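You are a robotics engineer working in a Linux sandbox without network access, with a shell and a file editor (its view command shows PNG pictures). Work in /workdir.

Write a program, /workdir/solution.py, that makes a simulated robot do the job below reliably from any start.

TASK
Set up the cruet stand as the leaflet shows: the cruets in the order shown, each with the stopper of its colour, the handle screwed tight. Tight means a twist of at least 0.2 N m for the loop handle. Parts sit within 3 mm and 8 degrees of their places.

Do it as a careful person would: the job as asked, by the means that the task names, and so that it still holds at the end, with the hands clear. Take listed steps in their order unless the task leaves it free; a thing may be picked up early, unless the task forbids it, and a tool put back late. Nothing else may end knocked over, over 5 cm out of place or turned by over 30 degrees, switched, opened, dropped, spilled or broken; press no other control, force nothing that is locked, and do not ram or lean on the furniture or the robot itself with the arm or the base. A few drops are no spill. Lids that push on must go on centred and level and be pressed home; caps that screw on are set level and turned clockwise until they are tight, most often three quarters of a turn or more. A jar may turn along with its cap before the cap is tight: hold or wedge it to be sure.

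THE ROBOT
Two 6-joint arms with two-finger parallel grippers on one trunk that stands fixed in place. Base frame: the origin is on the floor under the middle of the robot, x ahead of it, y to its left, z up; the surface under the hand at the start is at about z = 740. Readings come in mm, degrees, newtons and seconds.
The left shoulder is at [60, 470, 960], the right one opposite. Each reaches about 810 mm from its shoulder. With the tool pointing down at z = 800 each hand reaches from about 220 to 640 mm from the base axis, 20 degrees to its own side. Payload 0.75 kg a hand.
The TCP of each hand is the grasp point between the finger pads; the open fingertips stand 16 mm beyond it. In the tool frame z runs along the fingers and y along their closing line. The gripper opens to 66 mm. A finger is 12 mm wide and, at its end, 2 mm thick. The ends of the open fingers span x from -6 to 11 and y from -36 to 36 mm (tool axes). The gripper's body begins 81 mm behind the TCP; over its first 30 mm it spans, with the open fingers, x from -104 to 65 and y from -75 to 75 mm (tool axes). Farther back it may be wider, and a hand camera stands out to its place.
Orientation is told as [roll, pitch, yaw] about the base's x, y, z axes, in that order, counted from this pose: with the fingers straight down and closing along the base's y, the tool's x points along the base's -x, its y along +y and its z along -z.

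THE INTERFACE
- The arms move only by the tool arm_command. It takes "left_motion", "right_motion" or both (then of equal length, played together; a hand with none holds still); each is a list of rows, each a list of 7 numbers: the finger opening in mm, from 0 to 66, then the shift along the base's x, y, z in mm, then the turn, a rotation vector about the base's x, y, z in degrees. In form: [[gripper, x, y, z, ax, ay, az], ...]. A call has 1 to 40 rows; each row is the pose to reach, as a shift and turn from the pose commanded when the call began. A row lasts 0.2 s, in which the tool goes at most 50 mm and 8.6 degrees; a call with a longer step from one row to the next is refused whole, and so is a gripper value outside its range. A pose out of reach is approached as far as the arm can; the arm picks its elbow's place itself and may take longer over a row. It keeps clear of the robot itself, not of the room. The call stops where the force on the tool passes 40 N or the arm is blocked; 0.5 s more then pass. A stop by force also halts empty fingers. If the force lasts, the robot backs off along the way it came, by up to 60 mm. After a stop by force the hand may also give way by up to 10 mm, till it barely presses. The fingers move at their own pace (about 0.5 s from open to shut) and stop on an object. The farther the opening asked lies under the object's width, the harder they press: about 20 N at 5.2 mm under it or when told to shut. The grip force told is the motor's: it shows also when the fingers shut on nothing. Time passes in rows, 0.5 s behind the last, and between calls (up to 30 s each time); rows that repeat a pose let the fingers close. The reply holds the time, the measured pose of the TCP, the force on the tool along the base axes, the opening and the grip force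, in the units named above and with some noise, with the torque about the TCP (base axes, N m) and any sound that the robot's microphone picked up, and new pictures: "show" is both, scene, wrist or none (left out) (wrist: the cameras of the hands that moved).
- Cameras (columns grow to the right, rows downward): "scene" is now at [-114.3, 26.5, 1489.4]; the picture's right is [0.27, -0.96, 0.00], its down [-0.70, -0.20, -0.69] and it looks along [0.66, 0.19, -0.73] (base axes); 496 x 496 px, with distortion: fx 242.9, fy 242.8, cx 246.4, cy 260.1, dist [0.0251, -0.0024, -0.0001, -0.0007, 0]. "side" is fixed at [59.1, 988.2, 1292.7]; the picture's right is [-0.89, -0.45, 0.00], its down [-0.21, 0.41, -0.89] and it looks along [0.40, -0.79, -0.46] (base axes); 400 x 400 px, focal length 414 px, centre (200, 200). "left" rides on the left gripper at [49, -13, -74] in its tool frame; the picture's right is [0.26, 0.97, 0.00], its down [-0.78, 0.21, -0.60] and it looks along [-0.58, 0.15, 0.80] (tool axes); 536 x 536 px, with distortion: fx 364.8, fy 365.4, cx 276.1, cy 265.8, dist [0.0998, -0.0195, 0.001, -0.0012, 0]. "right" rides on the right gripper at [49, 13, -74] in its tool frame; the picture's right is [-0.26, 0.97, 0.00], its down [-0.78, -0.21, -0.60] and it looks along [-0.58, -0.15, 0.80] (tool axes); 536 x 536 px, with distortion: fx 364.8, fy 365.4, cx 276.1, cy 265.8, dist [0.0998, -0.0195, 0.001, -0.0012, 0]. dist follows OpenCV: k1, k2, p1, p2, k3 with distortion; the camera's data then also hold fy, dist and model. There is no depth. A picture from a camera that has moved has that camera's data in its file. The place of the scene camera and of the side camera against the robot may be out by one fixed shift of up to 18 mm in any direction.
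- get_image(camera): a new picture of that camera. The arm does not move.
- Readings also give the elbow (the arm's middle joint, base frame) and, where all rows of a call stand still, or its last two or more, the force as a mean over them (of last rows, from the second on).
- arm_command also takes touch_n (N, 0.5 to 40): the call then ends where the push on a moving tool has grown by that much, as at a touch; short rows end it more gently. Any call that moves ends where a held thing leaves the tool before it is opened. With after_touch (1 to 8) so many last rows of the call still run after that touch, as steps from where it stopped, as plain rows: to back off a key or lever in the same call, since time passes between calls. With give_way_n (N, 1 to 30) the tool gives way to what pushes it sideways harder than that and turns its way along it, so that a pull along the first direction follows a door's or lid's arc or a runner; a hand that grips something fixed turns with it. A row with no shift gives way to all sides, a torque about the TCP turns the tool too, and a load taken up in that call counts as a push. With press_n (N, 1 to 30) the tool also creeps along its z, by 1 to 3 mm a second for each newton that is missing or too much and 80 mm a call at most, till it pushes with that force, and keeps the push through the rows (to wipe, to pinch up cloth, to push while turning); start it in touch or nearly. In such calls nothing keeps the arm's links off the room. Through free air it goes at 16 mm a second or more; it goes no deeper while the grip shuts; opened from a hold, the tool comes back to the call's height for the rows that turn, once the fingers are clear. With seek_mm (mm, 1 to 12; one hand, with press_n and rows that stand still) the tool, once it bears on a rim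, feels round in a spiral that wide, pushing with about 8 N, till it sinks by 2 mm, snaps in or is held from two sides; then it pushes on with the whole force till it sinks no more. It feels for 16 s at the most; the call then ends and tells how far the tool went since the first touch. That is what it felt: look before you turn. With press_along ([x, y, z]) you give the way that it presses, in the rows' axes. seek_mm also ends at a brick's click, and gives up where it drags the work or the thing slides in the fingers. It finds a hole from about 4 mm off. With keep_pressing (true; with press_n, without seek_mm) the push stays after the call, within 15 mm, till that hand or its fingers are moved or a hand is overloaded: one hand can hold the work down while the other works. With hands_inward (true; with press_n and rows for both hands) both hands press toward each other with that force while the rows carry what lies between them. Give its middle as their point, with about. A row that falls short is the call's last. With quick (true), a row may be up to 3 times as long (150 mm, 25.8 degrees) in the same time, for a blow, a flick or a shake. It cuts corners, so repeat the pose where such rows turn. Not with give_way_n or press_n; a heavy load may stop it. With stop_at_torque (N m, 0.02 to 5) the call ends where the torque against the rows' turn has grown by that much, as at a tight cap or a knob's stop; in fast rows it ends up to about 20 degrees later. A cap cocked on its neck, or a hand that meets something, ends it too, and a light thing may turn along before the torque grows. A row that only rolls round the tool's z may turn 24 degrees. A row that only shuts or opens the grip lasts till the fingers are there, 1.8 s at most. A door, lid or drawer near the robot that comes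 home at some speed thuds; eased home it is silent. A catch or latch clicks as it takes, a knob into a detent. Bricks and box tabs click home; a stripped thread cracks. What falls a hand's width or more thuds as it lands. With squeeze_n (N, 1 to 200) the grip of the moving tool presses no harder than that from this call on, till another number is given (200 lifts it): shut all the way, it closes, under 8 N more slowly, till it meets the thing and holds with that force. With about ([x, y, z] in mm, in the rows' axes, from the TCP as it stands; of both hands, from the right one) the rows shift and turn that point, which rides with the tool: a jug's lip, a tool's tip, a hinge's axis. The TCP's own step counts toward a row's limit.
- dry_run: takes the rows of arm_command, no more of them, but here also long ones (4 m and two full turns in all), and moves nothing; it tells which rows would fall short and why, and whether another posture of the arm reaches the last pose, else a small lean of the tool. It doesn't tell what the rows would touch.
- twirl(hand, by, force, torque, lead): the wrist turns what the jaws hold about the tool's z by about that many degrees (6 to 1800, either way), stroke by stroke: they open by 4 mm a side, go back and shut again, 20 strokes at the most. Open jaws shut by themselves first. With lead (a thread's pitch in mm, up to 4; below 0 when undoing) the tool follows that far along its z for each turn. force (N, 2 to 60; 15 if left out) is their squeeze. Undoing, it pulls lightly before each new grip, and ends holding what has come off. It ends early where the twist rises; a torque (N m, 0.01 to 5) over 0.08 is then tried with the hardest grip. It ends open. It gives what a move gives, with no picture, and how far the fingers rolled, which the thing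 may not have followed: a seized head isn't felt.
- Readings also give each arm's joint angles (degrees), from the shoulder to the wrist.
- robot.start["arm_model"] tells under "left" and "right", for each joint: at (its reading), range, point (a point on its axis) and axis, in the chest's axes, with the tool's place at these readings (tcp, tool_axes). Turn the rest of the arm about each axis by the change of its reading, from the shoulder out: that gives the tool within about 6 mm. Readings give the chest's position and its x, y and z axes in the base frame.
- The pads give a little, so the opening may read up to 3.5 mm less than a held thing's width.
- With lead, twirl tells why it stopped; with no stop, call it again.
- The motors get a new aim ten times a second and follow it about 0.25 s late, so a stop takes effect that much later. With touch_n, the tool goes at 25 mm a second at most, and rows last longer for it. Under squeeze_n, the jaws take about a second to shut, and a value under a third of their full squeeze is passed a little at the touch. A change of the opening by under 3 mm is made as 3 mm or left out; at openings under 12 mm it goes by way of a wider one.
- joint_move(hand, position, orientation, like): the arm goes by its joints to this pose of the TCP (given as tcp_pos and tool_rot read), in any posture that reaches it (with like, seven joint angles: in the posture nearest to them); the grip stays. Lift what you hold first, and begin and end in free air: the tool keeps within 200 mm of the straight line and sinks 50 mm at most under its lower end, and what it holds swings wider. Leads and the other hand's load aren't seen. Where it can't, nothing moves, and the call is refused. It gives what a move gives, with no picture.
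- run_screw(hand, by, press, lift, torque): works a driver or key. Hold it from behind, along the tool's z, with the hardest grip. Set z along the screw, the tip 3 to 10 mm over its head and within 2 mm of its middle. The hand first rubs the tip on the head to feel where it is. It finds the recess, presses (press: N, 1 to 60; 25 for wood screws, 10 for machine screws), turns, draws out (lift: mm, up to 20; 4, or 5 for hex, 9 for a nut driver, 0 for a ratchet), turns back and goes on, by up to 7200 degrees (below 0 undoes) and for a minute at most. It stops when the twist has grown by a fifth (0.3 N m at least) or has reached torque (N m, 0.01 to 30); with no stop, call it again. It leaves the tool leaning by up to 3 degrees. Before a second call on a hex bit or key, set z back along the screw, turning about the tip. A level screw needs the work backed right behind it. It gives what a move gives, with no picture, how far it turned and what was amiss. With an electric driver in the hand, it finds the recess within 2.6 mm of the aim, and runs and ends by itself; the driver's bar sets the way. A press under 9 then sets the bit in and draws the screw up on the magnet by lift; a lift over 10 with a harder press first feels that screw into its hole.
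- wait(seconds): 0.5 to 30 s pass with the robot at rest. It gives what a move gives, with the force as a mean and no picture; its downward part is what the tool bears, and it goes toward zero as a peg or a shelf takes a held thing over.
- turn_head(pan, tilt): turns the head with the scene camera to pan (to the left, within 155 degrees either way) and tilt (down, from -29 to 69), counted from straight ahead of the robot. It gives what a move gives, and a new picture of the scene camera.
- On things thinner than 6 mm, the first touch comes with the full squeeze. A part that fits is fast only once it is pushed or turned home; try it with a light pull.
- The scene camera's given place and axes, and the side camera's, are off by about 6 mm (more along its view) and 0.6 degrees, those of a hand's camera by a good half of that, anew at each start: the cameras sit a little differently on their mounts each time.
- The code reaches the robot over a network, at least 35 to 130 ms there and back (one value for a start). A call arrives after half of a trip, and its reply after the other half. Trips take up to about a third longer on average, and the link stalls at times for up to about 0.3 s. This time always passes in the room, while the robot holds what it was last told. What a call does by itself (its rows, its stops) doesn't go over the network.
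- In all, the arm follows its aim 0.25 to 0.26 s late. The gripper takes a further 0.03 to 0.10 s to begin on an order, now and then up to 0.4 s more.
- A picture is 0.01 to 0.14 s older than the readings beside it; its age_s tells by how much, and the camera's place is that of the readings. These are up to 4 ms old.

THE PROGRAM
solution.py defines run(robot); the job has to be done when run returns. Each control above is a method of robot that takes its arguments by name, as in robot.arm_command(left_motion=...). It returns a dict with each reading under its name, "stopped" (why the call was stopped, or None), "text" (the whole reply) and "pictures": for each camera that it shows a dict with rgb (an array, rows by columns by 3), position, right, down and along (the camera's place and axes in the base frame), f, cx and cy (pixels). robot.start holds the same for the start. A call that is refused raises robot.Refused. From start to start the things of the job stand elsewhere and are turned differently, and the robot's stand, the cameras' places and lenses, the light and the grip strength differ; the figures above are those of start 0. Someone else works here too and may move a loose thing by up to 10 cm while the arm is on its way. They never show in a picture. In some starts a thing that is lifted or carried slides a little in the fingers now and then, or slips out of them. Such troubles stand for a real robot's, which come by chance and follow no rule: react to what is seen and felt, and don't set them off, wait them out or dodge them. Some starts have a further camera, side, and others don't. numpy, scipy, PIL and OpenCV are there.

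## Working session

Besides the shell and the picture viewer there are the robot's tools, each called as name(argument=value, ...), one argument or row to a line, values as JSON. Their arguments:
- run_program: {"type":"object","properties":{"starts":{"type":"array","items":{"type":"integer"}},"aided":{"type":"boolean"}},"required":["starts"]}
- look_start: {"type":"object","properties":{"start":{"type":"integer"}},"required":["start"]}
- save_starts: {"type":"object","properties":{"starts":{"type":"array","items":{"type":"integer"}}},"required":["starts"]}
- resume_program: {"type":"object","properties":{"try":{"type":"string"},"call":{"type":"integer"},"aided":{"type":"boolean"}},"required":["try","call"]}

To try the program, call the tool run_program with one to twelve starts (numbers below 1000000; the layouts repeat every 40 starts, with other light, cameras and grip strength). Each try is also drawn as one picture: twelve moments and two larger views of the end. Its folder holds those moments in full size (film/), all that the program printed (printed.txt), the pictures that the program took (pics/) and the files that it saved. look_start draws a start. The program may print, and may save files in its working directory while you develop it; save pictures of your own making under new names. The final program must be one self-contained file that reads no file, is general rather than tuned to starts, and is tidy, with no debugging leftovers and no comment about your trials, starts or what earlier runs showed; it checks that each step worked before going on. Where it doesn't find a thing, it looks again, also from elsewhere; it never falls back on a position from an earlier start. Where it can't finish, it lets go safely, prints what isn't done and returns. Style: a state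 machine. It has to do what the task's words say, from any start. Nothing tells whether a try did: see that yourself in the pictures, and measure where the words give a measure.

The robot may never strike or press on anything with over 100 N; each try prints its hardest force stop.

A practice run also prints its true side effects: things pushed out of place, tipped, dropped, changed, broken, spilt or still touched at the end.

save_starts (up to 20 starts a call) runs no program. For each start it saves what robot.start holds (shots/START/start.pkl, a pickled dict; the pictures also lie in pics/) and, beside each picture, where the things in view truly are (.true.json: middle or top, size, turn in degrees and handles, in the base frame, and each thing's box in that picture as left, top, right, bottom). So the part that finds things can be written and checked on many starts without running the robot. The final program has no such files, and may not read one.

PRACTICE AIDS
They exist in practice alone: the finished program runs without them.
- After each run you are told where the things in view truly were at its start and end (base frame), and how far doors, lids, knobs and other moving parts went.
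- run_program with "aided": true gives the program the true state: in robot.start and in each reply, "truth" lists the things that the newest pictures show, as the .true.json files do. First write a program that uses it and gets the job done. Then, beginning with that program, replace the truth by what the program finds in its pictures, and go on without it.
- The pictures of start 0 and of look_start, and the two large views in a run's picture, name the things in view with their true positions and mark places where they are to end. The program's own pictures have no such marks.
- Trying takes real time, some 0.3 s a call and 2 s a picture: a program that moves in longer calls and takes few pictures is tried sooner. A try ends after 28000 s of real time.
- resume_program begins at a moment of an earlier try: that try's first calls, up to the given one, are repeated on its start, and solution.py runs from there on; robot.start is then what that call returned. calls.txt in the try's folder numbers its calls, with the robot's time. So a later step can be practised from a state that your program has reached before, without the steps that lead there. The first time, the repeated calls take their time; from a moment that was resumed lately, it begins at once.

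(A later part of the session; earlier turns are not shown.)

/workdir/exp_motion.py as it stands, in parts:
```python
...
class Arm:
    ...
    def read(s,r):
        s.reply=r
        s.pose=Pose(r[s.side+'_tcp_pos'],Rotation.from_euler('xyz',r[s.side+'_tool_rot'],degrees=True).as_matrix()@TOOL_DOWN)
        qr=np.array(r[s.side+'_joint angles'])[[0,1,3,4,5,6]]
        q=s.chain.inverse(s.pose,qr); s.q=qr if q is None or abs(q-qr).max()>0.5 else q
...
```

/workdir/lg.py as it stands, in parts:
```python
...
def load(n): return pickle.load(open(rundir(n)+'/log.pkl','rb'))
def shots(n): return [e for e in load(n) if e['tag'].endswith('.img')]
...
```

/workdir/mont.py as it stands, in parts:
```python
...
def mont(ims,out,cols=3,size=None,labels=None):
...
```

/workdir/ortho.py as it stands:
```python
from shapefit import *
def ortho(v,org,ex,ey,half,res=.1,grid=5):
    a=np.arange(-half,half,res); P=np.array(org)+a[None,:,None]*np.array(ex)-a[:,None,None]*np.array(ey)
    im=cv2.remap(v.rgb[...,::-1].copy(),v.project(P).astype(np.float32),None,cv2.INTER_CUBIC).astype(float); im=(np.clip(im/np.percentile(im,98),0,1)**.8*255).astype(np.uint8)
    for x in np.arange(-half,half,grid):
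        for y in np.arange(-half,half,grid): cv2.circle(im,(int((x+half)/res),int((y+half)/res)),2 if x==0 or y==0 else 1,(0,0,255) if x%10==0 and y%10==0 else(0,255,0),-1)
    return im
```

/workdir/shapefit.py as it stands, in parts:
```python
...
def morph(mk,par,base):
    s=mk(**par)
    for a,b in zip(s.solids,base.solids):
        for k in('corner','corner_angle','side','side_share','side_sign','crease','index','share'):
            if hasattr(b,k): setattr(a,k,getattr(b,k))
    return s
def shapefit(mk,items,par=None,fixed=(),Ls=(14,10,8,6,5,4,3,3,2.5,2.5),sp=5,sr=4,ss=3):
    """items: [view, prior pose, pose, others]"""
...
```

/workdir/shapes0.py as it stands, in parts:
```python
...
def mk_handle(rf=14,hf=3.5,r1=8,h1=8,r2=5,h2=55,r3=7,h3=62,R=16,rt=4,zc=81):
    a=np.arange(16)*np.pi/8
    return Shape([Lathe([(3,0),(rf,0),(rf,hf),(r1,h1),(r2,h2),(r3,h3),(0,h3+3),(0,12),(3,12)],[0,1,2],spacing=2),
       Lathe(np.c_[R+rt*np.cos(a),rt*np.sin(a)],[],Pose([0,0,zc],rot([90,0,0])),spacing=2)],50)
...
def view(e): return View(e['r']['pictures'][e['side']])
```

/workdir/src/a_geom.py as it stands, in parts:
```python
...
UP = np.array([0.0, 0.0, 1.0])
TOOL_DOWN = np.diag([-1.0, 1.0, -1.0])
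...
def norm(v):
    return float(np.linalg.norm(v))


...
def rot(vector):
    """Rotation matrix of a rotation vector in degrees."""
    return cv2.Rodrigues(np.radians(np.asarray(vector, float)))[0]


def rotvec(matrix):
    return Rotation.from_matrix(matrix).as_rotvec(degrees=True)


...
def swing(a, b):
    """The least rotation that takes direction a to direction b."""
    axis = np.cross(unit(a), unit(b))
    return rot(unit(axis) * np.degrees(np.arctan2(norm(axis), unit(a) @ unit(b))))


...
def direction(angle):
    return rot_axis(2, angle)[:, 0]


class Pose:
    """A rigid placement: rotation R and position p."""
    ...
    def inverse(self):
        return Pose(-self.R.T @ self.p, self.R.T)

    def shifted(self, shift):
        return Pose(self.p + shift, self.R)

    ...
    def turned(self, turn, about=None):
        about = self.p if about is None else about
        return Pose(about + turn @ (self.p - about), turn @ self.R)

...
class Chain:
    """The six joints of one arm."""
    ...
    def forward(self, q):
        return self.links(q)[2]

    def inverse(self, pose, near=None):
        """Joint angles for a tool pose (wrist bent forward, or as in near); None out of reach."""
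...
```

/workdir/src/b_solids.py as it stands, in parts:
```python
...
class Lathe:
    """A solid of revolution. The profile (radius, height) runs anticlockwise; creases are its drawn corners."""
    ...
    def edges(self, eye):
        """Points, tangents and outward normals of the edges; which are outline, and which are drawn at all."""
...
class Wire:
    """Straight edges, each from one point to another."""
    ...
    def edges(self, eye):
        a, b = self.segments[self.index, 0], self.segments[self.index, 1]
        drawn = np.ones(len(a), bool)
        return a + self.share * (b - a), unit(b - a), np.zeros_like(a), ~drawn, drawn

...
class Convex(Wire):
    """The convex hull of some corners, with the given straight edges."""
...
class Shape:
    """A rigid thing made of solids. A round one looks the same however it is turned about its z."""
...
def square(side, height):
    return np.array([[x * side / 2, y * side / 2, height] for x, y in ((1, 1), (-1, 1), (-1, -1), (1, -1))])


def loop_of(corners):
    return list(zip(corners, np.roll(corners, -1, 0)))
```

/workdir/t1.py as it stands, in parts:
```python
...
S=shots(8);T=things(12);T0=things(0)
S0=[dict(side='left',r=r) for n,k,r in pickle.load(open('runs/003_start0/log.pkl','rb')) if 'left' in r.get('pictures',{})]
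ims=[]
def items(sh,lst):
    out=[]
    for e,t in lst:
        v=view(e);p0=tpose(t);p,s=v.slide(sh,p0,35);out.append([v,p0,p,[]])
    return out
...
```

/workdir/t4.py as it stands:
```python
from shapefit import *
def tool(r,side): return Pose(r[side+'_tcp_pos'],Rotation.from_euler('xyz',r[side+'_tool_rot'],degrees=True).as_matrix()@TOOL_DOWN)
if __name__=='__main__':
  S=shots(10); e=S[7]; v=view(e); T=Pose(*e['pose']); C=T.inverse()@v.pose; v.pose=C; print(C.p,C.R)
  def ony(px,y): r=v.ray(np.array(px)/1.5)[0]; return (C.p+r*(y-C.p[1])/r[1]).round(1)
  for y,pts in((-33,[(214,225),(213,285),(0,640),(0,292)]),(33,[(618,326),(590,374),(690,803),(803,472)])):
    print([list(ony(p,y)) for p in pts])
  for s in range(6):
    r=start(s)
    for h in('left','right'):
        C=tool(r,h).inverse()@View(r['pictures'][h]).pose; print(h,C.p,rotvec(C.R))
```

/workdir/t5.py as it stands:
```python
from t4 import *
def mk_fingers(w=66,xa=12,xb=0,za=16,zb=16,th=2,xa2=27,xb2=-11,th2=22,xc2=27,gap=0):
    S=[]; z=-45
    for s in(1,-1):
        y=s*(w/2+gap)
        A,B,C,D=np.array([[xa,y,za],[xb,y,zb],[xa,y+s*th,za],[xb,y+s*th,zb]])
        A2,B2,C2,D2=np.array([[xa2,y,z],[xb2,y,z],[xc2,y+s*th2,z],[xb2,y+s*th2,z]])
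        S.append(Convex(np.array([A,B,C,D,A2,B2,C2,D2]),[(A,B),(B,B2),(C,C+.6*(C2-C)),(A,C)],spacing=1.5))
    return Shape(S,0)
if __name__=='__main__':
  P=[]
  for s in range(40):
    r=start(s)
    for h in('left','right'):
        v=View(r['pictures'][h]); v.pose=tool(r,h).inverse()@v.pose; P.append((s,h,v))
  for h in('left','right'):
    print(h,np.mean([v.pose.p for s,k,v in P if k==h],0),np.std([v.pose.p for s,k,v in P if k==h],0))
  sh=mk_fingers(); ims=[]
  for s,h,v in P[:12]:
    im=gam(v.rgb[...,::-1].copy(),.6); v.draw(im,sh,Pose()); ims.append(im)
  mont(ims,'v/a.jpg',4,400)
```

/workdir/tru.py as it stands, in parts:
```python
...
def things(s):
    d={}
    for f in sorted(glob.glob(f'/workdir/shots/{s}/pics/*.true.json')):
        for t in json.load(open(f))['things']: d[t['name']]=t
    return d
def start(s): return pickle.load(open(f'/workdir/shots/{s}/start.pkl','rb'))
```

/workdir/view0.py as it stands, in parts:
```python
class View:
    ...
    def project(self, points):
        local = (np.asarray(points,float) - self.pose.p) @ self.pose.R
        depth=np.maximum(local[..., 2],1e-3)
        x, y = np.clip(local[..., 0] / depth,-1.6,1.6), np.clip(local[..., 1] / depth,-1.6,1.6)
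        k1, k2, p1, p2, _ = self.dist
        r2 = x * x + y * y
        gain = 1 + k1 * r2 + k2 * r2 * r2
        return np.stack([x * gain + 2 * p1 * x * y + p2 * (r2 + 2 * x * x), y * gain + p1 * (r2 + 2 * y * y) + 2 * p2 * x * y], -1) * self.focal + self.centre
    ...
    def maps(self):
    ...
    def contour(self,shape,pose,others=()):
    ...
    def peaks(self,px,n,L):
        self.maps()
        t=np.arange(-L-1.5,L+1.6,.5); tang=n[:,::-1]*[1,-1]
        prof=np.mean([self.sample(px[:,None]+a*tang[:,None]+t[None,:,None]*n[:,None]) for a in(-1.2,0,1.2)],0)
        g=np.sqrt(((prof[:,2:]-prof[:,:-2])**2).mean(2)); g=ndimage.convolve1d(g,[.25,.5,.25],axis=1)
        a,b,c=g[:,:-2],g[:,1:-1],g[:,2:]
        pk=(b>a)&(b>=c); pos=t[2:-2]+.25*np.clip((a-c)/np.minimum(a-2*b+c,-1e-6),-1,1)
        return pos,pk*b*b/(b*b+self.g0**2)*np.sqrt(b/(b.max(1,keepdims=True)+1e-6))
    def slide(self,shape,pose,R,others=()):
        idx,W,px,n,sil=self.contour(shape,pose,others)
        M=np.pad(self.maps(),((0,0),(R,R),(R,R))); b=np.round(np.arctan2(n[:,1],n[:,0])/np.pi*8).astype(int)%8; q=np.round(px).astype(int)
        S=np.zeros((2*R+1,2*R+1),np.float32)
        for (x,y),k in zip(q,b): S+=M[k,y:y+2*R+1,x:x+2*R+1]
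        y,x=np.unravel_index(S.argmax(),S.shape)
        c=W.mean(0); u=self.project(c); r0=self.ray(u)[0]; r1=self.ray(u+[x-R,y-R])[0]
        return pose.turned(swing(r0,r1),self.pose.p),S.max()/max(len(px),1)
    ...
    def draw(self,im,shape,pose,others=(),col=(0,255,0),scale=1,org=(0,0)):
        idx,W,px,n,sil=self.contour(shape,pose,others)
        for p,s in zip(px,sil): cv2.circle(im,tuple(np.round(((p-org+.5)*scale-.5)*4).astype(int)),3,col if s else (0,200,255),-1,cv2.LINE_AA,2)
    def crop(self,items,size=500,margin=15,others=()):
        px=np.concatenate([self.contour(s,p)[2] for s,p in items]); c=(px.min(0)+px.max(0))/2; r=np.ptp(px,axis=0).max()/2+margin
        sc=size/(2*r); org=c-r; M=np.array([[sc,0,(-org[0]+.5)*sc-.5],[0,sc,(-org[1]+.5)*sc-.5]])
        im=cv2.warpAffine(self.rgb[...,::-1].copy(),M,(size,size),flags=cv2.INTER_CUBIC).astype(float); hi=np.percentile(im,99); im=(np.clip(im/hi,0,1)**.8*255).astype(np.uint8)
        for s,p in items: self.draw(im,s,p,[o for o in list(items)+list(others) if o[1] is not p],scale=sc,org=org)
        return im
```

View /workdir/v/a.jpg

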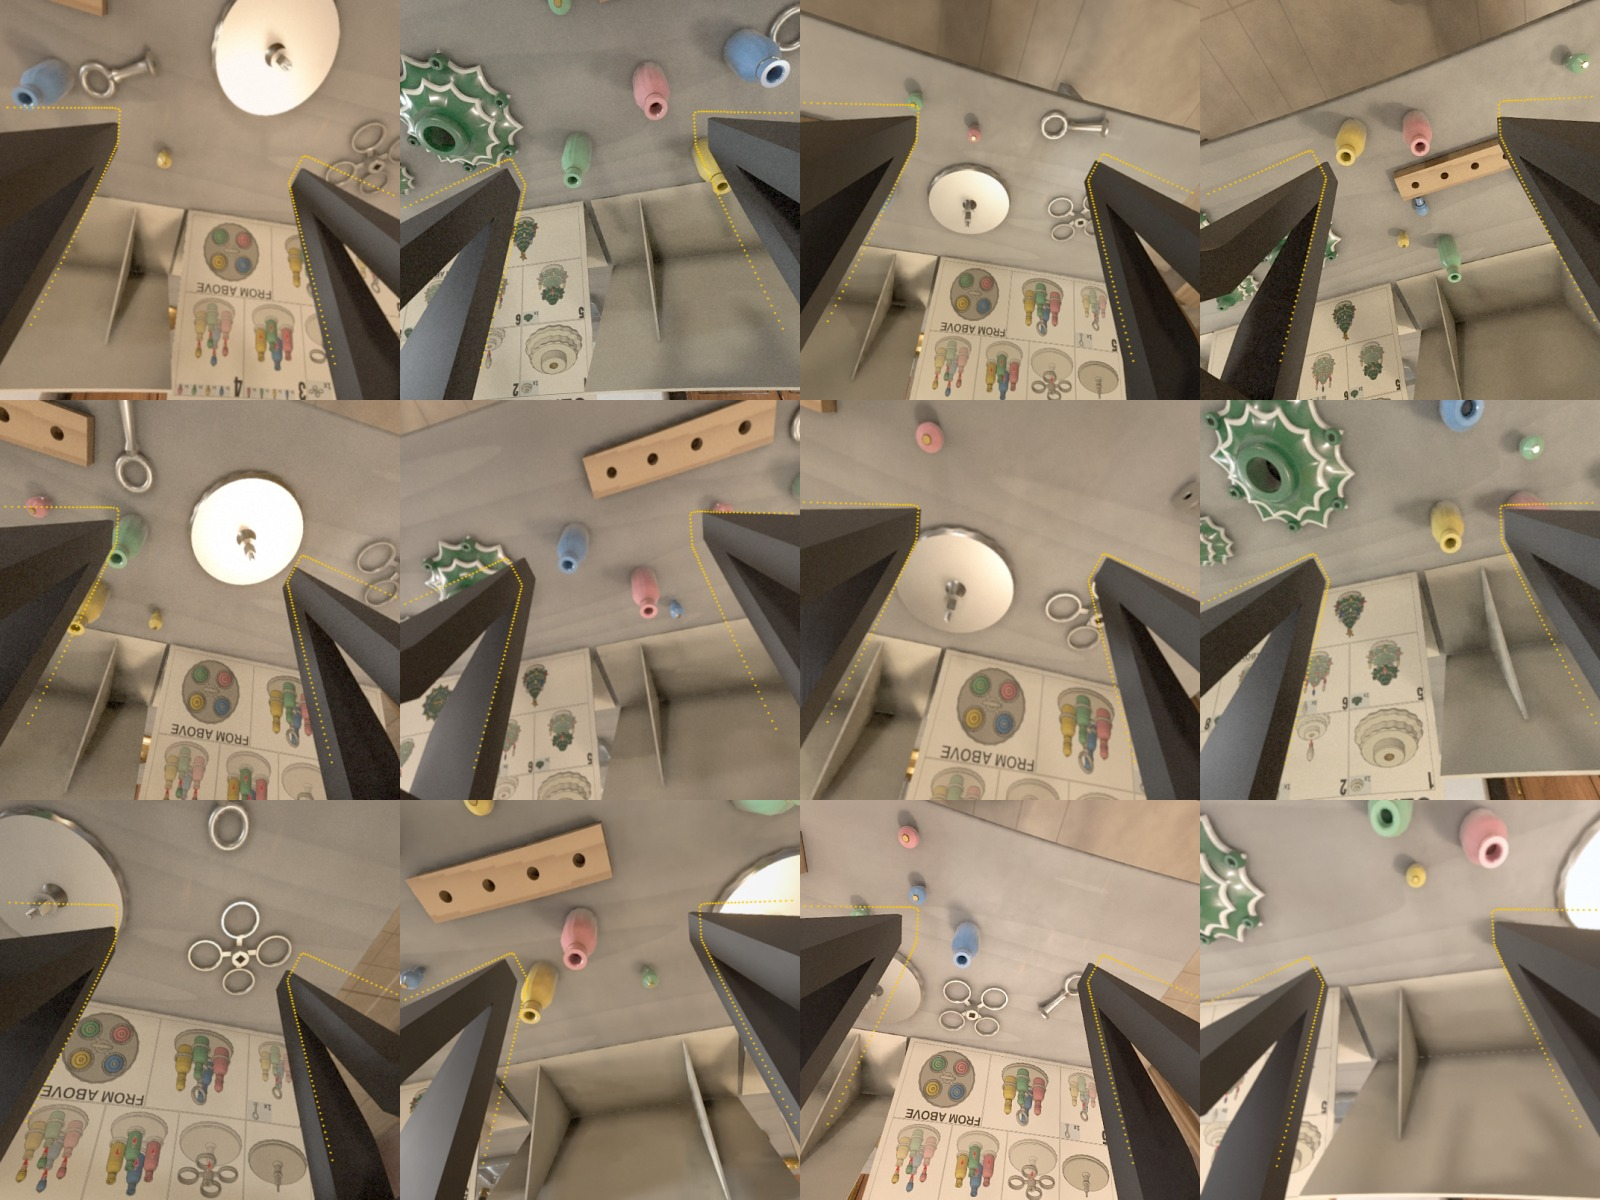

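```bash
cd /workdir; cat > t6.py <<'EOF'
from t5 import *
def coarse(v,sh,pose,R=10,step=1.):
    idx,W,px,n,sil=v.contour(sh,pose); M=v.maps(); b=np.round(np.arctan2(n[:,1],n[:,0])/np.pi*8).astype(int)%8
    a=np.arange(-R,R+.1,step); D=np.stack(np.meshgrid(a,a,a),-1).reshape(-1,3); keep=np.flatnonzero(W[:,2]>-15)
    q=np.clip(np.round(v.project(W[keep][None]+D[:,None])).astype(int),0,535)
    sc=M[b[keep][None],q[...,1],q[...,0]].mean(1)-.0003*(D**2).sum(1); return pose.shifted(D[sc.argmax()])
P=[]
for s in range(40):
    r=start(s)
    for h in('left','right'):
        v=View(r['pictures'][h]); v.pose=tool(r,h).inverse()@v.pose; v.pose.p=np.array([48.8,-12.9 if h=='left' else 12.9,-74.4]); P.append((s,h,v))
par=dict(xa=11,xb=0,xa2=26,xc2=26)
for rep in range(3):
    sh=mk_fingers(**par); its=[]
    for s,h,v in P:
        p=coarse(v,sh,Pose(),10,1.25); p,q=v.fit(sh,p,sp=(3,3,3),sr=(.4,.4,.4),Ls=(10,6,4)); its.append([v,Pose(),p,[]])
    par=shapefit(mk_fingers,its,par,fixed=['w','za','xa2','gap'],Ls=(6,4,3,2.5),sp=3.3,sr=.4,ss=2)
    D=np.array([np.r_[it[2].p,rotvec(it[2].R)] for it in its]); print(D[::2].mean(0),D[::2].std(0)); print(D[1::2].mean(0),D[1::2].std(0))
ims=[]; sh=mk_fingers(**par)
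for v,_,p,_ in its[:6]:
    im=cv2.resize(gam(v.rgb[100:400,:,::-1].copy(),.6),None,fx=1.5,fy=1.5); v.draw(im,sh,p,scale=1.5,org=(0,100)); ims.append(im)
mont(ims,'v/a.jpg',2)
EOF
time python3 t6.py | grep -v '^ \|^q'
```

```text
w=66.00, xa=8.93, xb=-1.36, za=16.00, zb=16.34, th=0.65, xa2=26.00, xb2=-11.47, th2=12.67, xc2=25.59, gap=0.00
sd [0.3 0.3 0.1 0.1 0.3 0.4 0.4]
[ 0.15 -0.87 -0.26 -1.52  0.03 -0.35] [3.34 2.16 3.64 0.44 0.44 0.3 ]
[-0.48  0.77  0.64  1.6  -0.03  0.34] [2.98 1.49 3.81 0.29 0.41 0.18]
w=66.00, xa=8.77, xb=-1.54, za=16.00, zb=16.34, th=0.57, xa2=26.00, xb2=-11.62, th2=12.25, xc2=25.55, gap=0.00
sd [0.3 0.3 0.1 0.1 0.3 0.4 0.4]
[ 0.27 -0.91 -0.08 -1.54  0.03 -0.37] [3.31 2.14 3.68 0.33 0.44 0.25]
[-0.34  0.79  0.74  1.59 -0.03  0.33] [2.94 1.53 3.74 0.29 0.4  0.17]
w=66.00, xa=8.79, xb=-1.51, za=16.00, zb=16.33, th=0.56, xa2=26.00, xb2=-11.61, th2=12.20, xc2=25.58, gap=0.00
sd [0.3 0.3 0.1 0.1 0.3 0.4 0.4]
[ 0.25 -0.91 -0.08 -1.54  0.02 -0.36] [3.31 2.14 3.69 0.33 0.44 0.25]
[-0.28  0.84  0.48  1.59 -0.02  0.35] [3.01 1.5  3.96 0.28 0.42 0.27]
real	0m18.434s
user	0m16.775s
sys	0m2.126s
```

```bash
cd /workdir; python3 - <<'EOF'
s=open('t5.py').read()
s=s.replace("xc2=27,gap=0)","xc2=27,gap=0,y2=1)").replace("[[xa2,y,z],[xb2,y,z],[xc2,y+s*th2,z],[xb2,y+s*th2,z]]","[[xa2,y+s*y2,z],[xb2,y+s*y2,z],[xc2,y+s*th2,z],[xb2,y+s*th2,z]]")
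s=s.replace("[(A,B),(B,B2),(C,C+.6*(C2-C)),(A,C)]","[(A,B),(B,B2),(C,C+.6*(C2-C))]")
open('t5.py','w').write(s)
s=open('t6.py').read()
s=s.replace("par=dict(xa=11,xb=0,xa2=26,xc2=26)","par=dict(xa=8.8,xb=-1.5,xa2=24,xc2=25.5,th=1.5,th2=18,y2=2,xb2=-11.6)").replace("fixed=['w','za','xa2','gap']","fixed=['w','za','xa2','th','zb']")
s+="""
S=shots(10)
for e in S[7:13]:
    v=view(e); v.pose=Pose(*e['pose']).inverse()@v.pose; print(v.pose.p,end=''); v.pose.p=np.array([48.8,-12.9,-74.4]); sh=mk_fingers(**{**par,'w':e['w']})
    p=coarse(v,sh,Pose(),10,1.25) if e is S[7] else p
    p,q=v.fit(sh,p,sp=(3,3,3),sr=(.4,.4,.4),Ls=(10,6,4,3)); print(e['w'],p.p,rotvec(p.R),q)
"""
open('t6.py','w').write(s)
EOF
time python3 t6.py | grep -v '^ \|^q'
```

```text
w=66.00, xa=9.28, xb=-0.70, za=16.00, zb=16.00, th=1.50, xa2=24.00, xb2=-21.23, th2=26.05, xc2=22.11, gap=-0.24, y2=5.34
sd [0.4 0.4 0.5 0.6 0.4 0.1 0.1]
[-0.07 -0.3  -1.   -0.08  0.    0.09] [3.45 2.26 3.76 0.19 0.16 0.23]
[-0.73  0.18 -0.06  0.11  0.01 -0.12] [3.09 1.55 3.96 0.21 0.18 0.16]
w=66.00, xa=8.89, xb=-1.12, za=16.00, zb=16.00, th=1.50, xa2=24.00, xb2=-22.01, th2=27.12, xc2=21.39, gap=-0.18, y2=5.52
sd [0.4 0.4 0.4 0.6 0.4 0.1 0.1]
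[ 0.25 -0.25 -0.84 -0.03 -0.    0.09] [3.46 2.26 3.77 0.19 0.16 0.23]
[-0.41  0.13  0.1   0.07  0.01 -0.12] [3.1  1.55 3.97 0.21 0.17 0.16]
w=66.00, xa=8.81, xb=-1.20, za=16.00, zb=16.00, th=1.50, xa2=24.00, xb2=-22.13, th2=27.26, xc2=21.27, gap=-0.16, y2=5.54
sd [0.4 0.4 0.4 0.6 0.4 0.1 0.1]
[ 0.32 -0.25 -0.81 -0.03 -0.    0.09] [3.46 2.27 3.77 0.19 0.16 0.23]
[-0.35  0.13  0.13  0.06  0.01 -0.12] [3.1  1.55 3.97 0.21 0.17 0.16]
[ 49.   -12.67 -74.27]65.9 [ 4.61 -1.38 -8.43] [-0.24  0.14 -0.04] 0.8670613961519494
[ 49.49 -12.88 -74.55]49.9 [ 4.68 -1.46 -8.74] [-0.32 -0.   -0.1 ] 0.8655846272462565
[ 49.41 -12.93 -74.57]38.1 [ 4.6  -1.48 -8.66] [-0.37 -0.14 -0.05] 0.8603752912726662
[ 49.4  -12.84 -74.73]21.0 [  5.36  -1.67 -10.25] [-0.39 -0.23 -0.01] 0.8237824984078443
[ 49.4  -12.84 -74.73]9.9 [  6.88  -2.14 -13.91] [-0.56 -0.19  0.03] 0.7351534802884738
[ 49.4  -12.84 -74.73]0.0 [  7.04  -2.27 -15.01] [-0.58 -0.16  0.1 ] 0.7899777841639933
real	0m19.522s
user	0m17.780s
sys	0m2.062s
```

```bash
cd /workdir; cat > t7.py <<'EOF'
from ortho import *
ims=[]
def hpose(t,sgn):
    x=direction(t['yaw']); z=sgn*np.cross(x,UP)*np.sin(np.radians(t['tilt']))+UP*np.cos(np.radians(t['tilt']))
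    R=np.c_[x,np.cross(z,x),z]; return Pose(np.array(t['centre'])-R[:,2]*50.5,R)
if __name__=='__main__':
  sh=mk_handle()
  for run,st,ids in((9,29,(1,)),(8,12,(12,14))):
    S=shots(run);T=things(st); print(T['loop handle'])
    for i in ids:
        v=view(S[i]); best=max([(v.slide(sh,hpose(T['loop handle'],s),40)+(s,)) for s in(1,-1)],key=lambda a:a[1]); p0=best[0]
        p,q=v.fit(sh,p0,sp=(5,5,5),sr=(1,1,3),Ls=(10,6,4)); print(best[2],p.p-p0.p,q)
        ims.append(ortho(v,p([0,0,50]),p.R[:,0],p.axis,60,.19))
  mont(ims,'v/a.jpg',3)
EOF
python3 t7.py
```

```text
{'name': 'loop handle', 'centre': [304.0, 231.0, 749.0], 'size': [47.0, 28.0, 101.0], 'yaw': -114.0, 'tilt': 96, 'foot_top_z': [730.0, 768.0], 'box': [128, 251, 140, 259]}
1 [ 2.14  1.54 -4.13] 0.5404149545680227
{'name': 'loop handle', 'centre': [350.0, 411.0, 749.0], 'size': [47.0, 28.0, 101.0], 'yaw': 87.0, 'tilt': 96, 'foot_top_z': [730.0, 768.0], 'box': [202, 293, 254, 310]}
1 [ 1.08  2.28 -1.79] 0.46827535058591374
1 [-1.04  1.77 -3.25] 0.4800129496647148
```

View /workdir/v/a.jpg

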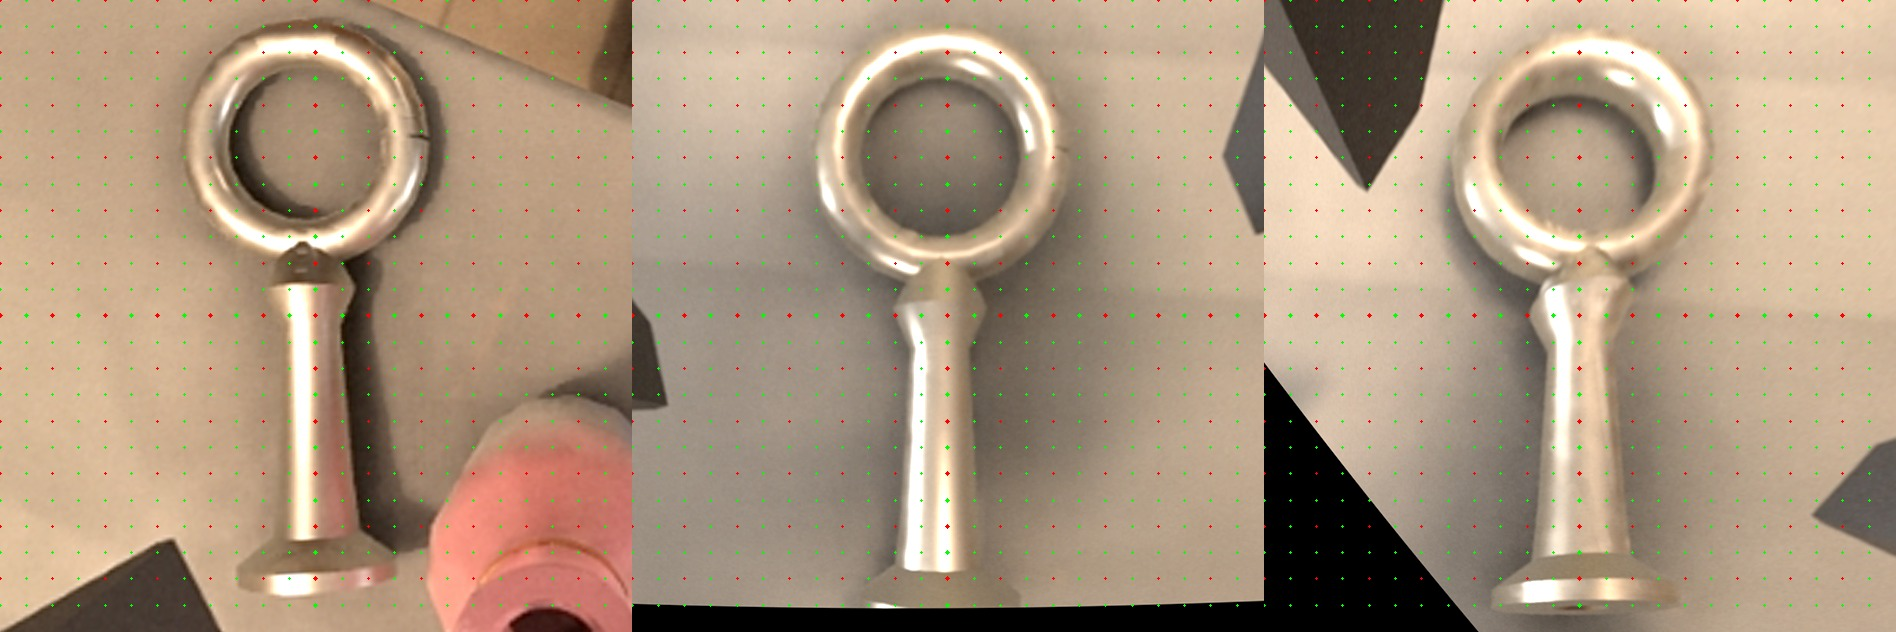

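```bash
cd /workdir; cat > shapes1.py <<'EOF'
from shapefit import *
def tool(r,side): return Pose(r[side+'_tcp_pos'],Rotation.from_euler('xyz',r[side+'_tool_rot'],degrees=True).as_matrix()@TOOL_DOWN)
def mk_fingers(w=66):
    S=[]
    for s in(1,-1):
        tip=np.array([[8.8,0,16],[-1.2,0,16],[8.8,1.5,16],[-1.2,1.5,16]]); back=np.array([[24,5.5,-45],[-22.1,5.5,-45],[21.3,27.3,-45],[-22.1,27.3,-45]])
        tip,back=[(a+[0,w/2-.15,0])*[1,s,1] for a in(tip,back)]
        S.append(Convex(np.r_[tip,tip+1.5*(back-tip)],[(tip[0],tip[1]),(tip[1],back[1]),(tip[2],tip[2]+.6*(back[2]-tip[2]))],spacing=1.5))
    return Shape(S,0)
def mk_stand(R=74,h=12,rc=13.3,rs=8.2,hc=19,hk=38.5,rk=11.4,ht=40,sq=10,hs=62,rt=3,top=77,R0=75,h0=5):
    c=np.r_[square(sq,ht),square(sq,hs)]
    return Shape([Lathe([(0,0),(R0,0.),(R0,h0),(R,h),(0,h)],[3],spacing=4),Lathe([(0,h),(rc,h),(rs,hc),(rs,hk-1),(rk,hk),(rk,ht),(0,ht)],[1,5],spacing=2),
       Convex(c,loop_of(c[:4])+loop_of(c[4:])+list(zip(c[:4],c[4:]))),Lathe([(0,hs),(rt,hs),(rt,top-.6),(rt-.6,top),(0,top)],[],spacing=1.5)],40)
def mk_frame(c=33.2,ro=23.9,ri=19.8,rt=21,h=8.4,rh=11.8,H=22,sq=10.5,z0=0):
    S=[Lathe([(ri,z0),(ro,z0),(ro,h),(rt,h),(ri,h-1.5)],[2,3],Pose([x*c,y*c,0]),spacing=3) for x in(1,-1) for y in(1,-1)]
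    return Shape(S+[Lathe([(0,0),(rh,0),(rh,H-.6),(rh-.6,H),(0,H)],[3],spacing=2),Wire(loop_of(square(sq,H+.01)))],10)
def mk_stopper(r0=4.5,r1=5.3,z1=1.2,z2=12,r3=8.7,z3=14.3,r4=5.8,z4=15.8,r5=10.5,z6=20,z7=28,r6=3.8,z8=36,r7=3,top=38):
    return Shape([Lathe([(0,0),(r0,0),(r1,z1),(r1,z2),(r3,z2),(r3,z3),(r4,z4),(r5,z6),(r5,z7),(r6,z8),(r7,top),(0,top)],[9,10],spacing=1.2)],20,True)
def mk_cruet(r0=17,r1=18.7,z1=2.5,z2=50,r3=16.5,z3=61,r4=10,z4=70,r5=9.6,z5=73.5,z6=85,r6=11,z7=87,rc=7,rb=5.6,zb=88,top=90):
    return Shape([Lathe([(0,0),(r0,0),(r1,z1),(r1,z2),(r3,z3),(r4,z4),(r5,z5),(r5,z6),(r6,z7),(r6,top),(rc,top),(rb,zb),(rb,70),(0,70)],[9,11],spacing=2)],50,True)
def mk_handle(rf=14,hf=3,r1=7.5,h1=9,r2=5.5,h2=46,r3=7.7,h3=53,r4=4.5,h4=59,R=19.2,rt=4.3,zc=77.5):
    a=np.arange(16)*np.pi/8
    return Shape([Lathe([(3,0),(rf,0),(rf,hf),(r1,h1),(r2,h2),(r3,h3),(r4,h4),(0,h4),(0,12),(3,12)],[0,1,2,3],spacing=2),
       Lathe(np.c_[R+rt*np.cos(a),rt*np.sin(a)],[],Pose([0,0,zc],rot([90,0,0])),spacing=2)],50)
MK=dict(stand=mk_stand,frame=mk_frame,stopper=mk_stopper,cruet=mk_cruet,handle=mk_handle)
def kind(name): return name.split()[-1]
def tpose(t):
    if kind(t['name'])=='handle' and t['tilt']>80:
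        x=direction(t['yaw']); z=np.cross(x,UP)*np.sin(np.radians(t['tilt']))+UP*np.cos(np.radians(t['tilt']))
        R=np.c_[x,np.cross(z,x),z]; return Pose(np.array(t['centre'])-R[:,2]*50.5,R)
    return Pose([*t['centre'][:2],t['foot_top_z'][0]],rot([0,0,t['yaw']]))
def coarse(v,sh,pose,R=10,step=1.):
    idx,W,px,n,sil=v.contour(sh,pose); M=v.maps(); b=np.round(np.arctan2(n[:,1],n[:,0])/np.pi*8).astype(int)%8
    a=np.arange(-R,R+.1,step); D=np.stack(np.meshgrid(a,a,a),-1).reshape(-1,3); keep=np.flatnonzero(W[:,2]>-15)
    q=np.clip(np.round(v.project(W[keep][None]+D[:,None])).astype(int),0,535)
    sc=M[b[keep][None],q[...,1],q[...,0]].mean(1)-.0003*(D**2).sum(1); return pose.shifted(D[sc.argmax()])
def mount(r,side):
    v=View(r['pictures'][side]); v.pose=tool(r,side).inverse()@v.pose; v.pose.p=np.array([48.8,-12.9 if side=='left' else 12.9,-74.4]); sh=mk_fingers()
    p=coarse(v,sh,Pose(),12,1.25); p,q=v.fit(sh,p,sp=(3,3,3),sr=(.3,.3,.3),Ls=(10,6,4,3))
    return p.inverse()@v.pose
EOF
cat > bundle.py <<'EOF'
from shapes1 import *
def gather():
    D=[]
    for run,st in((3,0),(8,12),(9,29),(10,29)):
        r0=start(st); M={h:mount(r0,h) for h in('left','right')}; T0=things(st)
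        L=[dict(side='left',r=r,w=66) for n,k,r in pickle.load(open('runs/003_start0/log.pkl','rb')) if 'left' in r.get('pictures',{})] if run==3 else shots(run)
        for i,e in enumerate(L):
            if e['side']!='left' or (run==10 and i>6): continue
            h=e['side']; v=view(e); r=e['r']
            Tr=Pose(*e['pose']) if 'pose' in e else tool(r,h) if h+'_tcp_pos' in r else Chain(h).forward(e['q'])
            v.pose=Tr@M[h]; tr=r.get('truth') or list(T0.values())
            D.append(dict(run=run,i=i,v=v,M=M[h],read=Tr,side=h,w=e.get('w',66),things=[t for t in tr if kind(t['name']) in MK and (t['tilt']==0 or kind(t['name'])=='handle' and t['tilt']==96)]))
    return D
def others(d,SH,skip):
    v=d['v']; return [(mk_fingers(d['w']+0),v.pose@d['M'].inverse())]+[(SH[kind(t['name'])],d['P'][t['name']]) for t in d['things'] if t['name']!=skip]
def init(d,SH,R=45):
    v=d['v']; d['P']={t['name']:tpose(t) for t in d['things']}
    M=np.pad(v.maps(),((0,0),(R,R),(R,R))); S=np.zeros((2*R+1,2*R+1),np.float32); Ws=[]
    for name,p in d['P'].items():
        try: idx,W,px,n,sil=v.contour(SH[kind(name)],p,others(d,SH,name))
        except Exception: continue
        b=np.round(np.arctan2(n[:,1],n[:,0])/np.pi*8).astype(int)%8; Ws.append(W)
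        for (x,y),k in zip(np.round(px).astype(int),b): S+=M[k,y:y+2*R+1,x:x+2*R+1]
    if not Ws: return
    y,x=np.unravel_index(S.argmax(),S.shape); u=v.project(np.concatenate(Ws)).mean(0)
    v.pose=v.pose.turned(swing(v.ray(u+[x-R,y-R])[0],v.ray(u)[0]))
def step(D,par,L,free=True,ss=.6,fixed={}):
    SH={k:MK[k](**par[k]) for k in MK}; names=[(k,n) for k in MK for n in par[k] if free and n not in fixed.get(k,())]; m=len(names)
    ALT={(k,n):morph(MK[k],{**par[k],n:par[k][n]+.1},SH[k]) for k,n in names}
    keys=sorted({(d['run'],t['name'],*t['centre']) for d in D for t in d['things']}); N=m+6*len(D)+6*len(keys); rows=[]
    W0=np.r_[np.ones(m)/ss**2,np.tile([1/8**2]*3+[1/3.**2]*3,len(D)),np.zeros(6*len(keys))]; d0=np.zeros(N); d0[:m]=[par[k][n]-PAR0[k][n] for k,n in names]
    for j,k in enumerate(keys):
        o=m+6*len(D)+6*j; W0[o:o+6]=1/np.array([.35,.35,.35 if kind(k[1])=='handle' else .01,.3 if kind(k[1])=='handle' else .01,.3 if kind(k[1])=='handle' else .01,.4])**2; d0[o:o+6]=OFF.setdefault(k,np.zeros(6))
    for i,d in enumerate(D):
        v=d['v']; c0=d['read']@d['M']; d0[m+6*i:m+6*i+6]=np.r_[v.pose.p-c0.p,rotvec(v.pose.R@c0.R.T)]
        for t in d['things']:
            o=OFF[(d['run'],t['name'],*t['centre'])]; p=tpose(t); d['P'][t['name']]=p.turned(rot(o[3:]),p(SH[kind(t['name'])].middle)).shifted(o[:3])
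        for t in d['things']:
            name=t['name']; k=kind(name); pose=d['P'][name]
            try: idx,W,px,n,sil=v.contour(SH[k],pose,others(d,SH,name)); pos,w=v.peaks(px,n,L)
            except Exception: continue
            eye=pose.inverse()(v.pose.p); J=np.stack([((v.project(W+.1*e)-px)*n).sum(1)*10 for e in np.eye(3)],1)
            mine=[a for a,x in enumerate(names) if x[0]==k]
            K=np.stack([np.clip(((v.project(pose(ALT[names[a]].edges(eye)[0][idx]))-px)*n).sum(1)*10,-12,12) for a in mine],1) if mine else np.zeros((len(J),0))
            o=m+6*len(D)+6*keys.index((d['run'],name,*t['centre']))
            A=np.c_[K,-J,-np.cross(W-v.pose.p,J)*np.pi/180,J,np.cross(W-pose(SH[k].middle),J)*np.pi/180]
            dens=min(1,SH[k].solids[0].__dict__.get('sp',2)*365/norm(eye)/4)
            rows.append((np.r_[mine,m+6*i+np.arange(6),o+np.arange(6)].astype(int),A,pos,w,i,dens))
    x=np.zeros(N)
    for sg in np.geomspace(L/2,max(L/5,.6),8):
        H=np.diag(W0); b=-W0*d0; us=[[] for d in D]
        for ii,A,pos,w,i,dens in rows:
            a=w*np.exp(-.5*((pos-(A@x[ii])[:,None])/sg)**2); tot=a.sum(1); u=tot/(tot+.15); t=(a*pos).sum(1)/(tot+1e-9)
            H[np.ix_(ii,ii)]+=(A.T*u)@A/2*dens; b[ii]+=(A.T*u)@t/2*dens; us[i]+=list(u)
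        x=np.linalg.solve(H,b)
    for (k,n),a in zip(names,x): par[k][n]+=a
    C=np.linalg.inv(H)
    for i,d in enumerate(D):
        y=x[m+6*i:m+6*i+6]; d['v'].pose=d['v'].pose.turned(rot(y[3:])).shifted(y[:3]); d['u']=np.mean(us[i]); d['n']=len(us[i]); d['C']=C[m+6*i:m+6*i+6,m+6*i:m+6*i+6]
    for j,k in enumerate(keys): OFF[k]+=x[m+6*len(D)+6*j:][:6]
    return SH
OFF={}; PAR0={k:{n:p.default for n,p in inspect.signature(MK[k]).parameters.items()} for k in MK}
FIX=dict(stand=['top'],frame=['H','z0'],stopper=['top'],cruet=['top'])
def report(D,par):
    for k in par: print(k,', '.join('%s=%.2f'%a for a in par[k].items()))
    for d in D:
        T=d['v'].pose@d['M'].inverse(); print(d['run'],d['i'],d['read'].p.round(),T.p-d['read'].p,rotvec(T.R@d['read'].R.T),'u %.2f'%d['u'],d['n'],np.sqrt(np.diag(d['C'])).round(1))
def picture(d,SH):
    im=gam(d['v'].rgb[...,::-1].copy(),.8); im=cv2.resize(im,None,fx=1.5,fy=1.5,interpolation=cv2.INTER_CUBIC)
    for name,p in d['P'].items():
        try: d['v'].draw(im,SH[kind(name)],p,others(d,SH,name),scale=1.5)
        except Exception: pass
    return im
if __name__=='__main__':
    D=gather(); par={k:dict(PAR0[k]) for k in MK}; SH={k:MK[k]() for k in MK}
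    for d in D: init(d,SH)
    for L in(16,12,8,6,4): SH=step(D,par,L,False)
    D=[d for d in D if d['u']>.45 and d['n']>100]
    for L in(4,3,3,2.5): SH=step(D,par,L,fixed=FIX)
    report(D,par); pickle.dump((D,par),open('/tmp/bundle.pkl','wb'))
EOF
time python3 bundle.py
```

```text
/workdir/bundle.py:25: RuntimeWarning: Mean of empty slice.
  y,x=np.unravel_index(S.argmax(),S.shape); u=v.project(np.concatenate(Ws)).mean(0)
numpy/_core/_methods.py:136: RuntimeWarning: invalid value encountered in divide
  ret = um.true_divide(
numpy/linalg/_linalg.py:2431: RuntimeWarning: invalid value encountered in det
  r = _umath_linalg.det(a, signature=signature)
Traceback (most recent call last):
  File "/workdir/bundle.py", line 77, in <module>
    for L in(16,12,8,6,4): SH=step(D,par,L,False)
                              ~~~~^^^^^^^^^^^^^^^
  File "/workdir/bundle.py", line 35, in step
    v=d['v']; c0=d['read']@d['M']; d0[m+6*i:m+6*i+6]=np.r_[v.pose.p-c0.p,rotvec(v.pose.R@c0.R.T)]
                                                                         ~~~~~~^^^^^^^^^^^^^^^^^
  File "<string>", line 35, in rotvec
  File "scipy/spatial/transform/_rotation.pyx", line 1159, in scipy.spatial.transform._rotation.Rotation.from_matrix
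numpy.linalg.LinAlgError: SVD did not converge

real	0m6.508s
user	0m6.210s
sys	0m0.488s
```

```bash
cd /workdir; sed -i 's/    if not Ws: return/    if not sum(map(len,Ws)): return/' bundle.py; time python3 bundle.py 2>&1 | grep -v Warn
```

```text
  return _methods._mean(a, axis=axis, dtype=dtype,
  ret = ret.dtype.type(ret / rcount)
stand R=74.07, h=13.34, rc=13.21, rs=8.15, hc=19.85, hk=38.19, rk=11.26, ht=40.36, sq=9.56, hs=61.38, rt=1.86, top=77.00, R0=72.83, h0=5.02
frame c=32.73, ro=23.33, ri=20.29, rt=20.86, h=8.29, rh=11.55, H=22.00, sq=10.05, z0=0.00
stopper r0=4.77, r1=5.29, z1=1.59, z2=13.56, r3=8.70, z3=15.36, r4=5.31, z4=16.36, r5=10.23, z6=20.67, z7=30.87, r6=3.96, z8=37.93, r7=3.96, top=38.00
cruet r0=16.95, r1=18.61, z1=2.69, z2=51.57, r3=16.57, z3=60.35, r4=9.96, z4=69.17, r5=9.71, z5=73.63, z6=84.58, r6=11.22, z7=87.93, rc=7.11, rb=5.98, zb=88.77, top=90.00
handle rf=13.93, hf=3.09, r1=7.25, h1=8.12, r2=4.96, h2=45.16, r3=7.91, h3=52.11, r4=4.29, h4=59.44, R=18.57, rt=3.47, zc=76.83
3 0 [ 310.  172. 1054.] [ 5.69 -0.91  0.23] [ 2.85 -0.67 -1.03] u 0.61 1584 [1.  0.8 0.5 0.1 0.2 0.1]
3 1 [275. 265. 918.] [2.   2.03 2.78] [ 2.5  -0.48 -1.88] u 0.65 554 [0.6 0.6 0.5 0.1 0.1 0.1]
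3 2 [307. 273. 862.] [1.31 2.63 2.12] [ 1.98 -0.21 -2.85] u 0.70 298 [0.5 0.5 0.3 0.1 0.1 0.3]
3 3 [279. 275. 846.] [ 3.03 -2.83  3.32] [ 1.75 -0.98  1.85] u 0.55 515 [0.4 0.4 0.3 0.1 0.1 0.1]
3 4 [313. 261. 857.] [4.24 2.37 3.9 ] [ 2.27 -0.11 -2.28] u 0.66 711 [0.4 0.4 0.2 0.1 0.1 0.1]
3 5 [430. 479. 865.] [-0.27  1.28  0.42] [ 1.88  0.88 -2.19] u 0.68 793 [0.9 0.9 0.4 0.3 0.2 0.2]
3 6 [407. 483. 810.] [-0.2  -0.16 -0.21] [ 1.55  1.03 -2.62] u 0.69 736 [0.4 0.5 0.3 0.1 0.1 0.2]
3 7 [323. 474. 883.] [ 0.02 -1.02 -2.19] [ 1.99  0.76 -2.26] u 0.64 763 [0.7 1.1 0.8 0.2 0.2 0.2]
3 9 [444. 160. 871.] [ 2.76 -0.3  -1.55] [ 2.82 -0.69  0.65] u 0.73 144 [2.3 1.8 1.3 0.6 0.6 0.7]
3 10 [467. 166. 805.] [1.   1.33 0.15] [ 1.92 -1.43 -0.14] u 0.74 144 [1.1 2.9 0.6 0.4 0.4 2.8]
3 11 [451. 177. 787.] [-0.34 -1.5  -1.45] [ 2.6  -0.83 -2.3 ] u 0.73 274 [0.6 0.3 0.5 0.2 0.3 0.1]
3 12 [364. 102. 834.] [ 2.93  1.29 -0.83] [ 2.26 -0.87 -2.04] u 0.67 972 [0.3 0.3 0.2 0.1 0.1 0.1]
3 13 [375. 105. 834.] [2.34 2.97 0.34] [ 2.25 -0.79 -2.02] u 0.58 770 [0.3 0.3 0.2 0.1 0.1 0.1]
3 14 [382.  49. 868.] [ 2.16  1.31 -1.96] [ 2.22 -1.15 -1.81] u 0.68 959 [0.3 0.3 0.2 0.1 0.1 0.1]
8 0 [467. 254. 860.] [0.61 3.   2.41] [-0.39  0.46 -3.65] u 0.74 316 [0.4 0.4 0.3 0.1 0.1 0.1]
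8 1 [473. 254. 818.] [1.7  4.44 0.88] [-0.2   0.33 -5.34] u 0.70 296 [0.3 0.3 0.2 0.1 0.1 0.1]
8 2 [460. 266. 810.] [-0.14  4.27  0.19] [-0.11  0.21  1.28] u 0.71 301 [0.6 0.6 0.3 0.1 0.1 0.3]
8 3 [459. 249. 803.] [-0.38  5.12 -0.93] [-0.07  0.36 -1.38] u 0.72 277 [0.8 1.9 0.3 0.1 0.1 1. ]
8 4 [479. 275. 803.] [1.82 4.48 0.01] [-0.36 -0.03  0.91] u 0.71 574 [0.3 0.3 0.2 0.1 0.1 0.1]
8 5 [449. 418. 912.] [-0.35 -2.26 -3.04] [ 0.33 -0.73  0.48] u 0.65 846 [1.  1.1 0.6 0.2 0.3 0.1]
8 6 [482. 436. 874.] [ 1.01  0.07 -0.8 ] [-0.56  0.06  0.43] u 0.68 806 [0.8 0.7 0.4 0.2 0.2 0.1]
8 7 [495. 443. 838.] [ 0.93 -0.28 -0.95] [-0.49 -0.09  0.44] u 0.68 784 [0.5 0.5 0.3 0.2 0.2 0.1]
8 8 [487. 449. 818.] [ 0.92  0.31 -0.38] [-0.43 -0.14  0.56] u 0.69 683 [0.4 0.4 0.3 0.1 0.1 0.1]
8 9 [442. 441. 806.] [ 1.08  2.1  -0.25] [-0.1  -0.08  0.95] u 0.67 662 [0.3 0.4 0.3 0.1 0.1 0.1]
8 10 [443. 419. 795.] [ 0.62  3.22 -0.14] [0.   0.13 1.02] u 0.66 630 [0.3 0.3 0.2 0.1 0.1 0.1]
8 11 [288. 418. 909.] [ 0.6  -0.82  0.19] [-0.2   0.38  0.52] u 0.64 1356 [0.5 0.5 0.8 0.1 0.1 0.1]
8 12 [359. 404. 811.] [ 1.11 -1.47  0.03] [-0.04  0.49  1.07] u 0.56 654 [0.4 0.4 0.3 0.1 0.1 0.1]
8 13 [332. 415. 799.] [ 0.86  0.71 -0.1 ] [0.12 0.22 0.7 ] u 0.60 989 [0.3 0.3 0.4 0.1 0.1 0.1]
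8 14 [335. 401. 799.] [ 0.5   0.87 -0.03] [-0.2   0.56  0.84] u 0.65 892 [0.3 0.4 0.3 0.1 0.1 0.1]
8 15 [342. 428. 798.] [1.22 0.45 0.5 ] [-0.27  0.45  0.67] u 0.66 1145 [0.3 0.3 0.2 0.  0.1 0. ]
8 16 [336. 378. 794.] [-0.11  0.79  0.54] [0.38 0.27 0.98] u 0.58 832 [0.3 0.4 0.4 0.1 0.1 0.1]
8 17 [284. 231. 916.] [ 0.55  0.25 -0.16] [-0.19  0.6   0.54] u 0.69 1112 [0.5 0.5 0.7 0.1 0.1 0.1]
8 18 [346. 200. 804.] [ 2.34  1.11 -1.95] [-0.7   0.48  0.1 ] u 0.70 159 [0.6 1.1 1.3 0.3 0.2 0.2]
8 19 [266. 156. 788.] [0.78 2.02 0.01] [0.08 0.23 0.9 ] u 0.73 886 [0.4 0.4 0.3 0.  0.1 0.1]
8 20 [250. 145. 784.] [1.   2.04 0.05] [0.14 0.33 0.92] u 0.72 905 [0.4 0.4 0.3 0.1 0.1 0.1]
9 0 [247. 212. 944.] [-3.23 -0.99  1.1 ] [-2.03  2.03  0.48] u 0.70 1707 [0.4 0.4 0.4 0.1 0.1 0.1]
9 1 [304. 179. 873.] [-2.8  -1.22  2.04] [-2.4   2.01  0.96] u 0.70 971 [0.3 0.3 0.2 0.1 0.1 0.1]
9 2 [291. 192. 845.] [-0.52  1.19  1.26] [-1.63  1.34  1.42] u 0.72 1112 [0.2 0.3 0.2 0.1 0.1 0.1]
9 3 [273. 208. 836.] [1.73 4.64 0.69] [-0.76  0.95  1.89] u 0.72 1085 [0.3 0.3 0.2 0.1 0.1 0.1]
9 4 [231. 192. 817.] [4.1  3.73 1.71] [-0.91  0.46  2.04] u 0.76 1152 [0.3 0.3 0.2 0.  0.1 0.1]
9 5 [302. 251. 813.] [9.21 4.94 3.07] [-0.84 -0.98  2.68] u 0.74 1068 [0.3 0.3 0.2 0.  0.1 0.1]
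10 0 [247. 212. 944.] [-2.89 -0.97  1.31] [-2.05  2.11  0.47] u 0.70 1702 [0.5 0.4 0.5 0.1 0.1 0.1]
10 1 [215.  93. 917.] [-1.93  0.59  2.55] [-1.71  2.54  0.45] u 0.72 1114 [0.4 0.7 0.6 0.1 0.1 0.1]
10 2 [284.  84. 809.] [-1.7  -0.55  2.91] [-2.06  1.49  0.55] u 0.70 310 [0.4 0.5 0.5 0.1 0.2 0.1]
10 3 [278. 156. 777.] [-0.43  1.24  1.86] [-1.32  1.95  1.81] u 0.60 484 [0.3 0.4 0.2 0.1 0.1 0.1]
10 4 [264. 154. 779.] [-0.33  4.16  0.91] [-0.66  2.18  1.78] u 0.64 702 [0.3 0.4 0.2 0.1 0.1 0.1]
10 5 [263. 154. 779.] [-0.38  4.68  0.61] [-0.55  2.29  1.79] u 0.62 707 [0.3 0.4 0.2 0.1 0.1 0.1]
10 6 [263. 155. 779.] [-0.71  4.85  0.86] [-0.59  2.19  1.72] u 0.63 706 [0.3 0.4 0.2 0.1 0.1 0.1]
real	0m24.980s
user	0m24.223s
sys	0m1.679s
```

```bash
cd /workdir; cat > t8.py <<'EOF'
from bundle import *
D,par=pickle.load(open('/tmp/bundle.pkl','rb')); SH={k:MK[k](**par[k]) for k in MK}
def cr(run,i,name):
    d=[d for d in D if (d['run'],d['i'])==(run,i)][0]; return d['v'].crop([(SH[kind(name)],d['P'][name])],size=530,others=others(d,SH,name))
mont([cr(8,4,'cruet stand'),cr(8,15,'cruet stand'),cr(8,9,'ring frame'),cr(9,3,'pink cruet'),cr(10,3,'pink stopper'),cr(8,13,'loop handle')],'v/a.jpg',3)
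EOF
python3 t8.py
```

```text
(no output)
```

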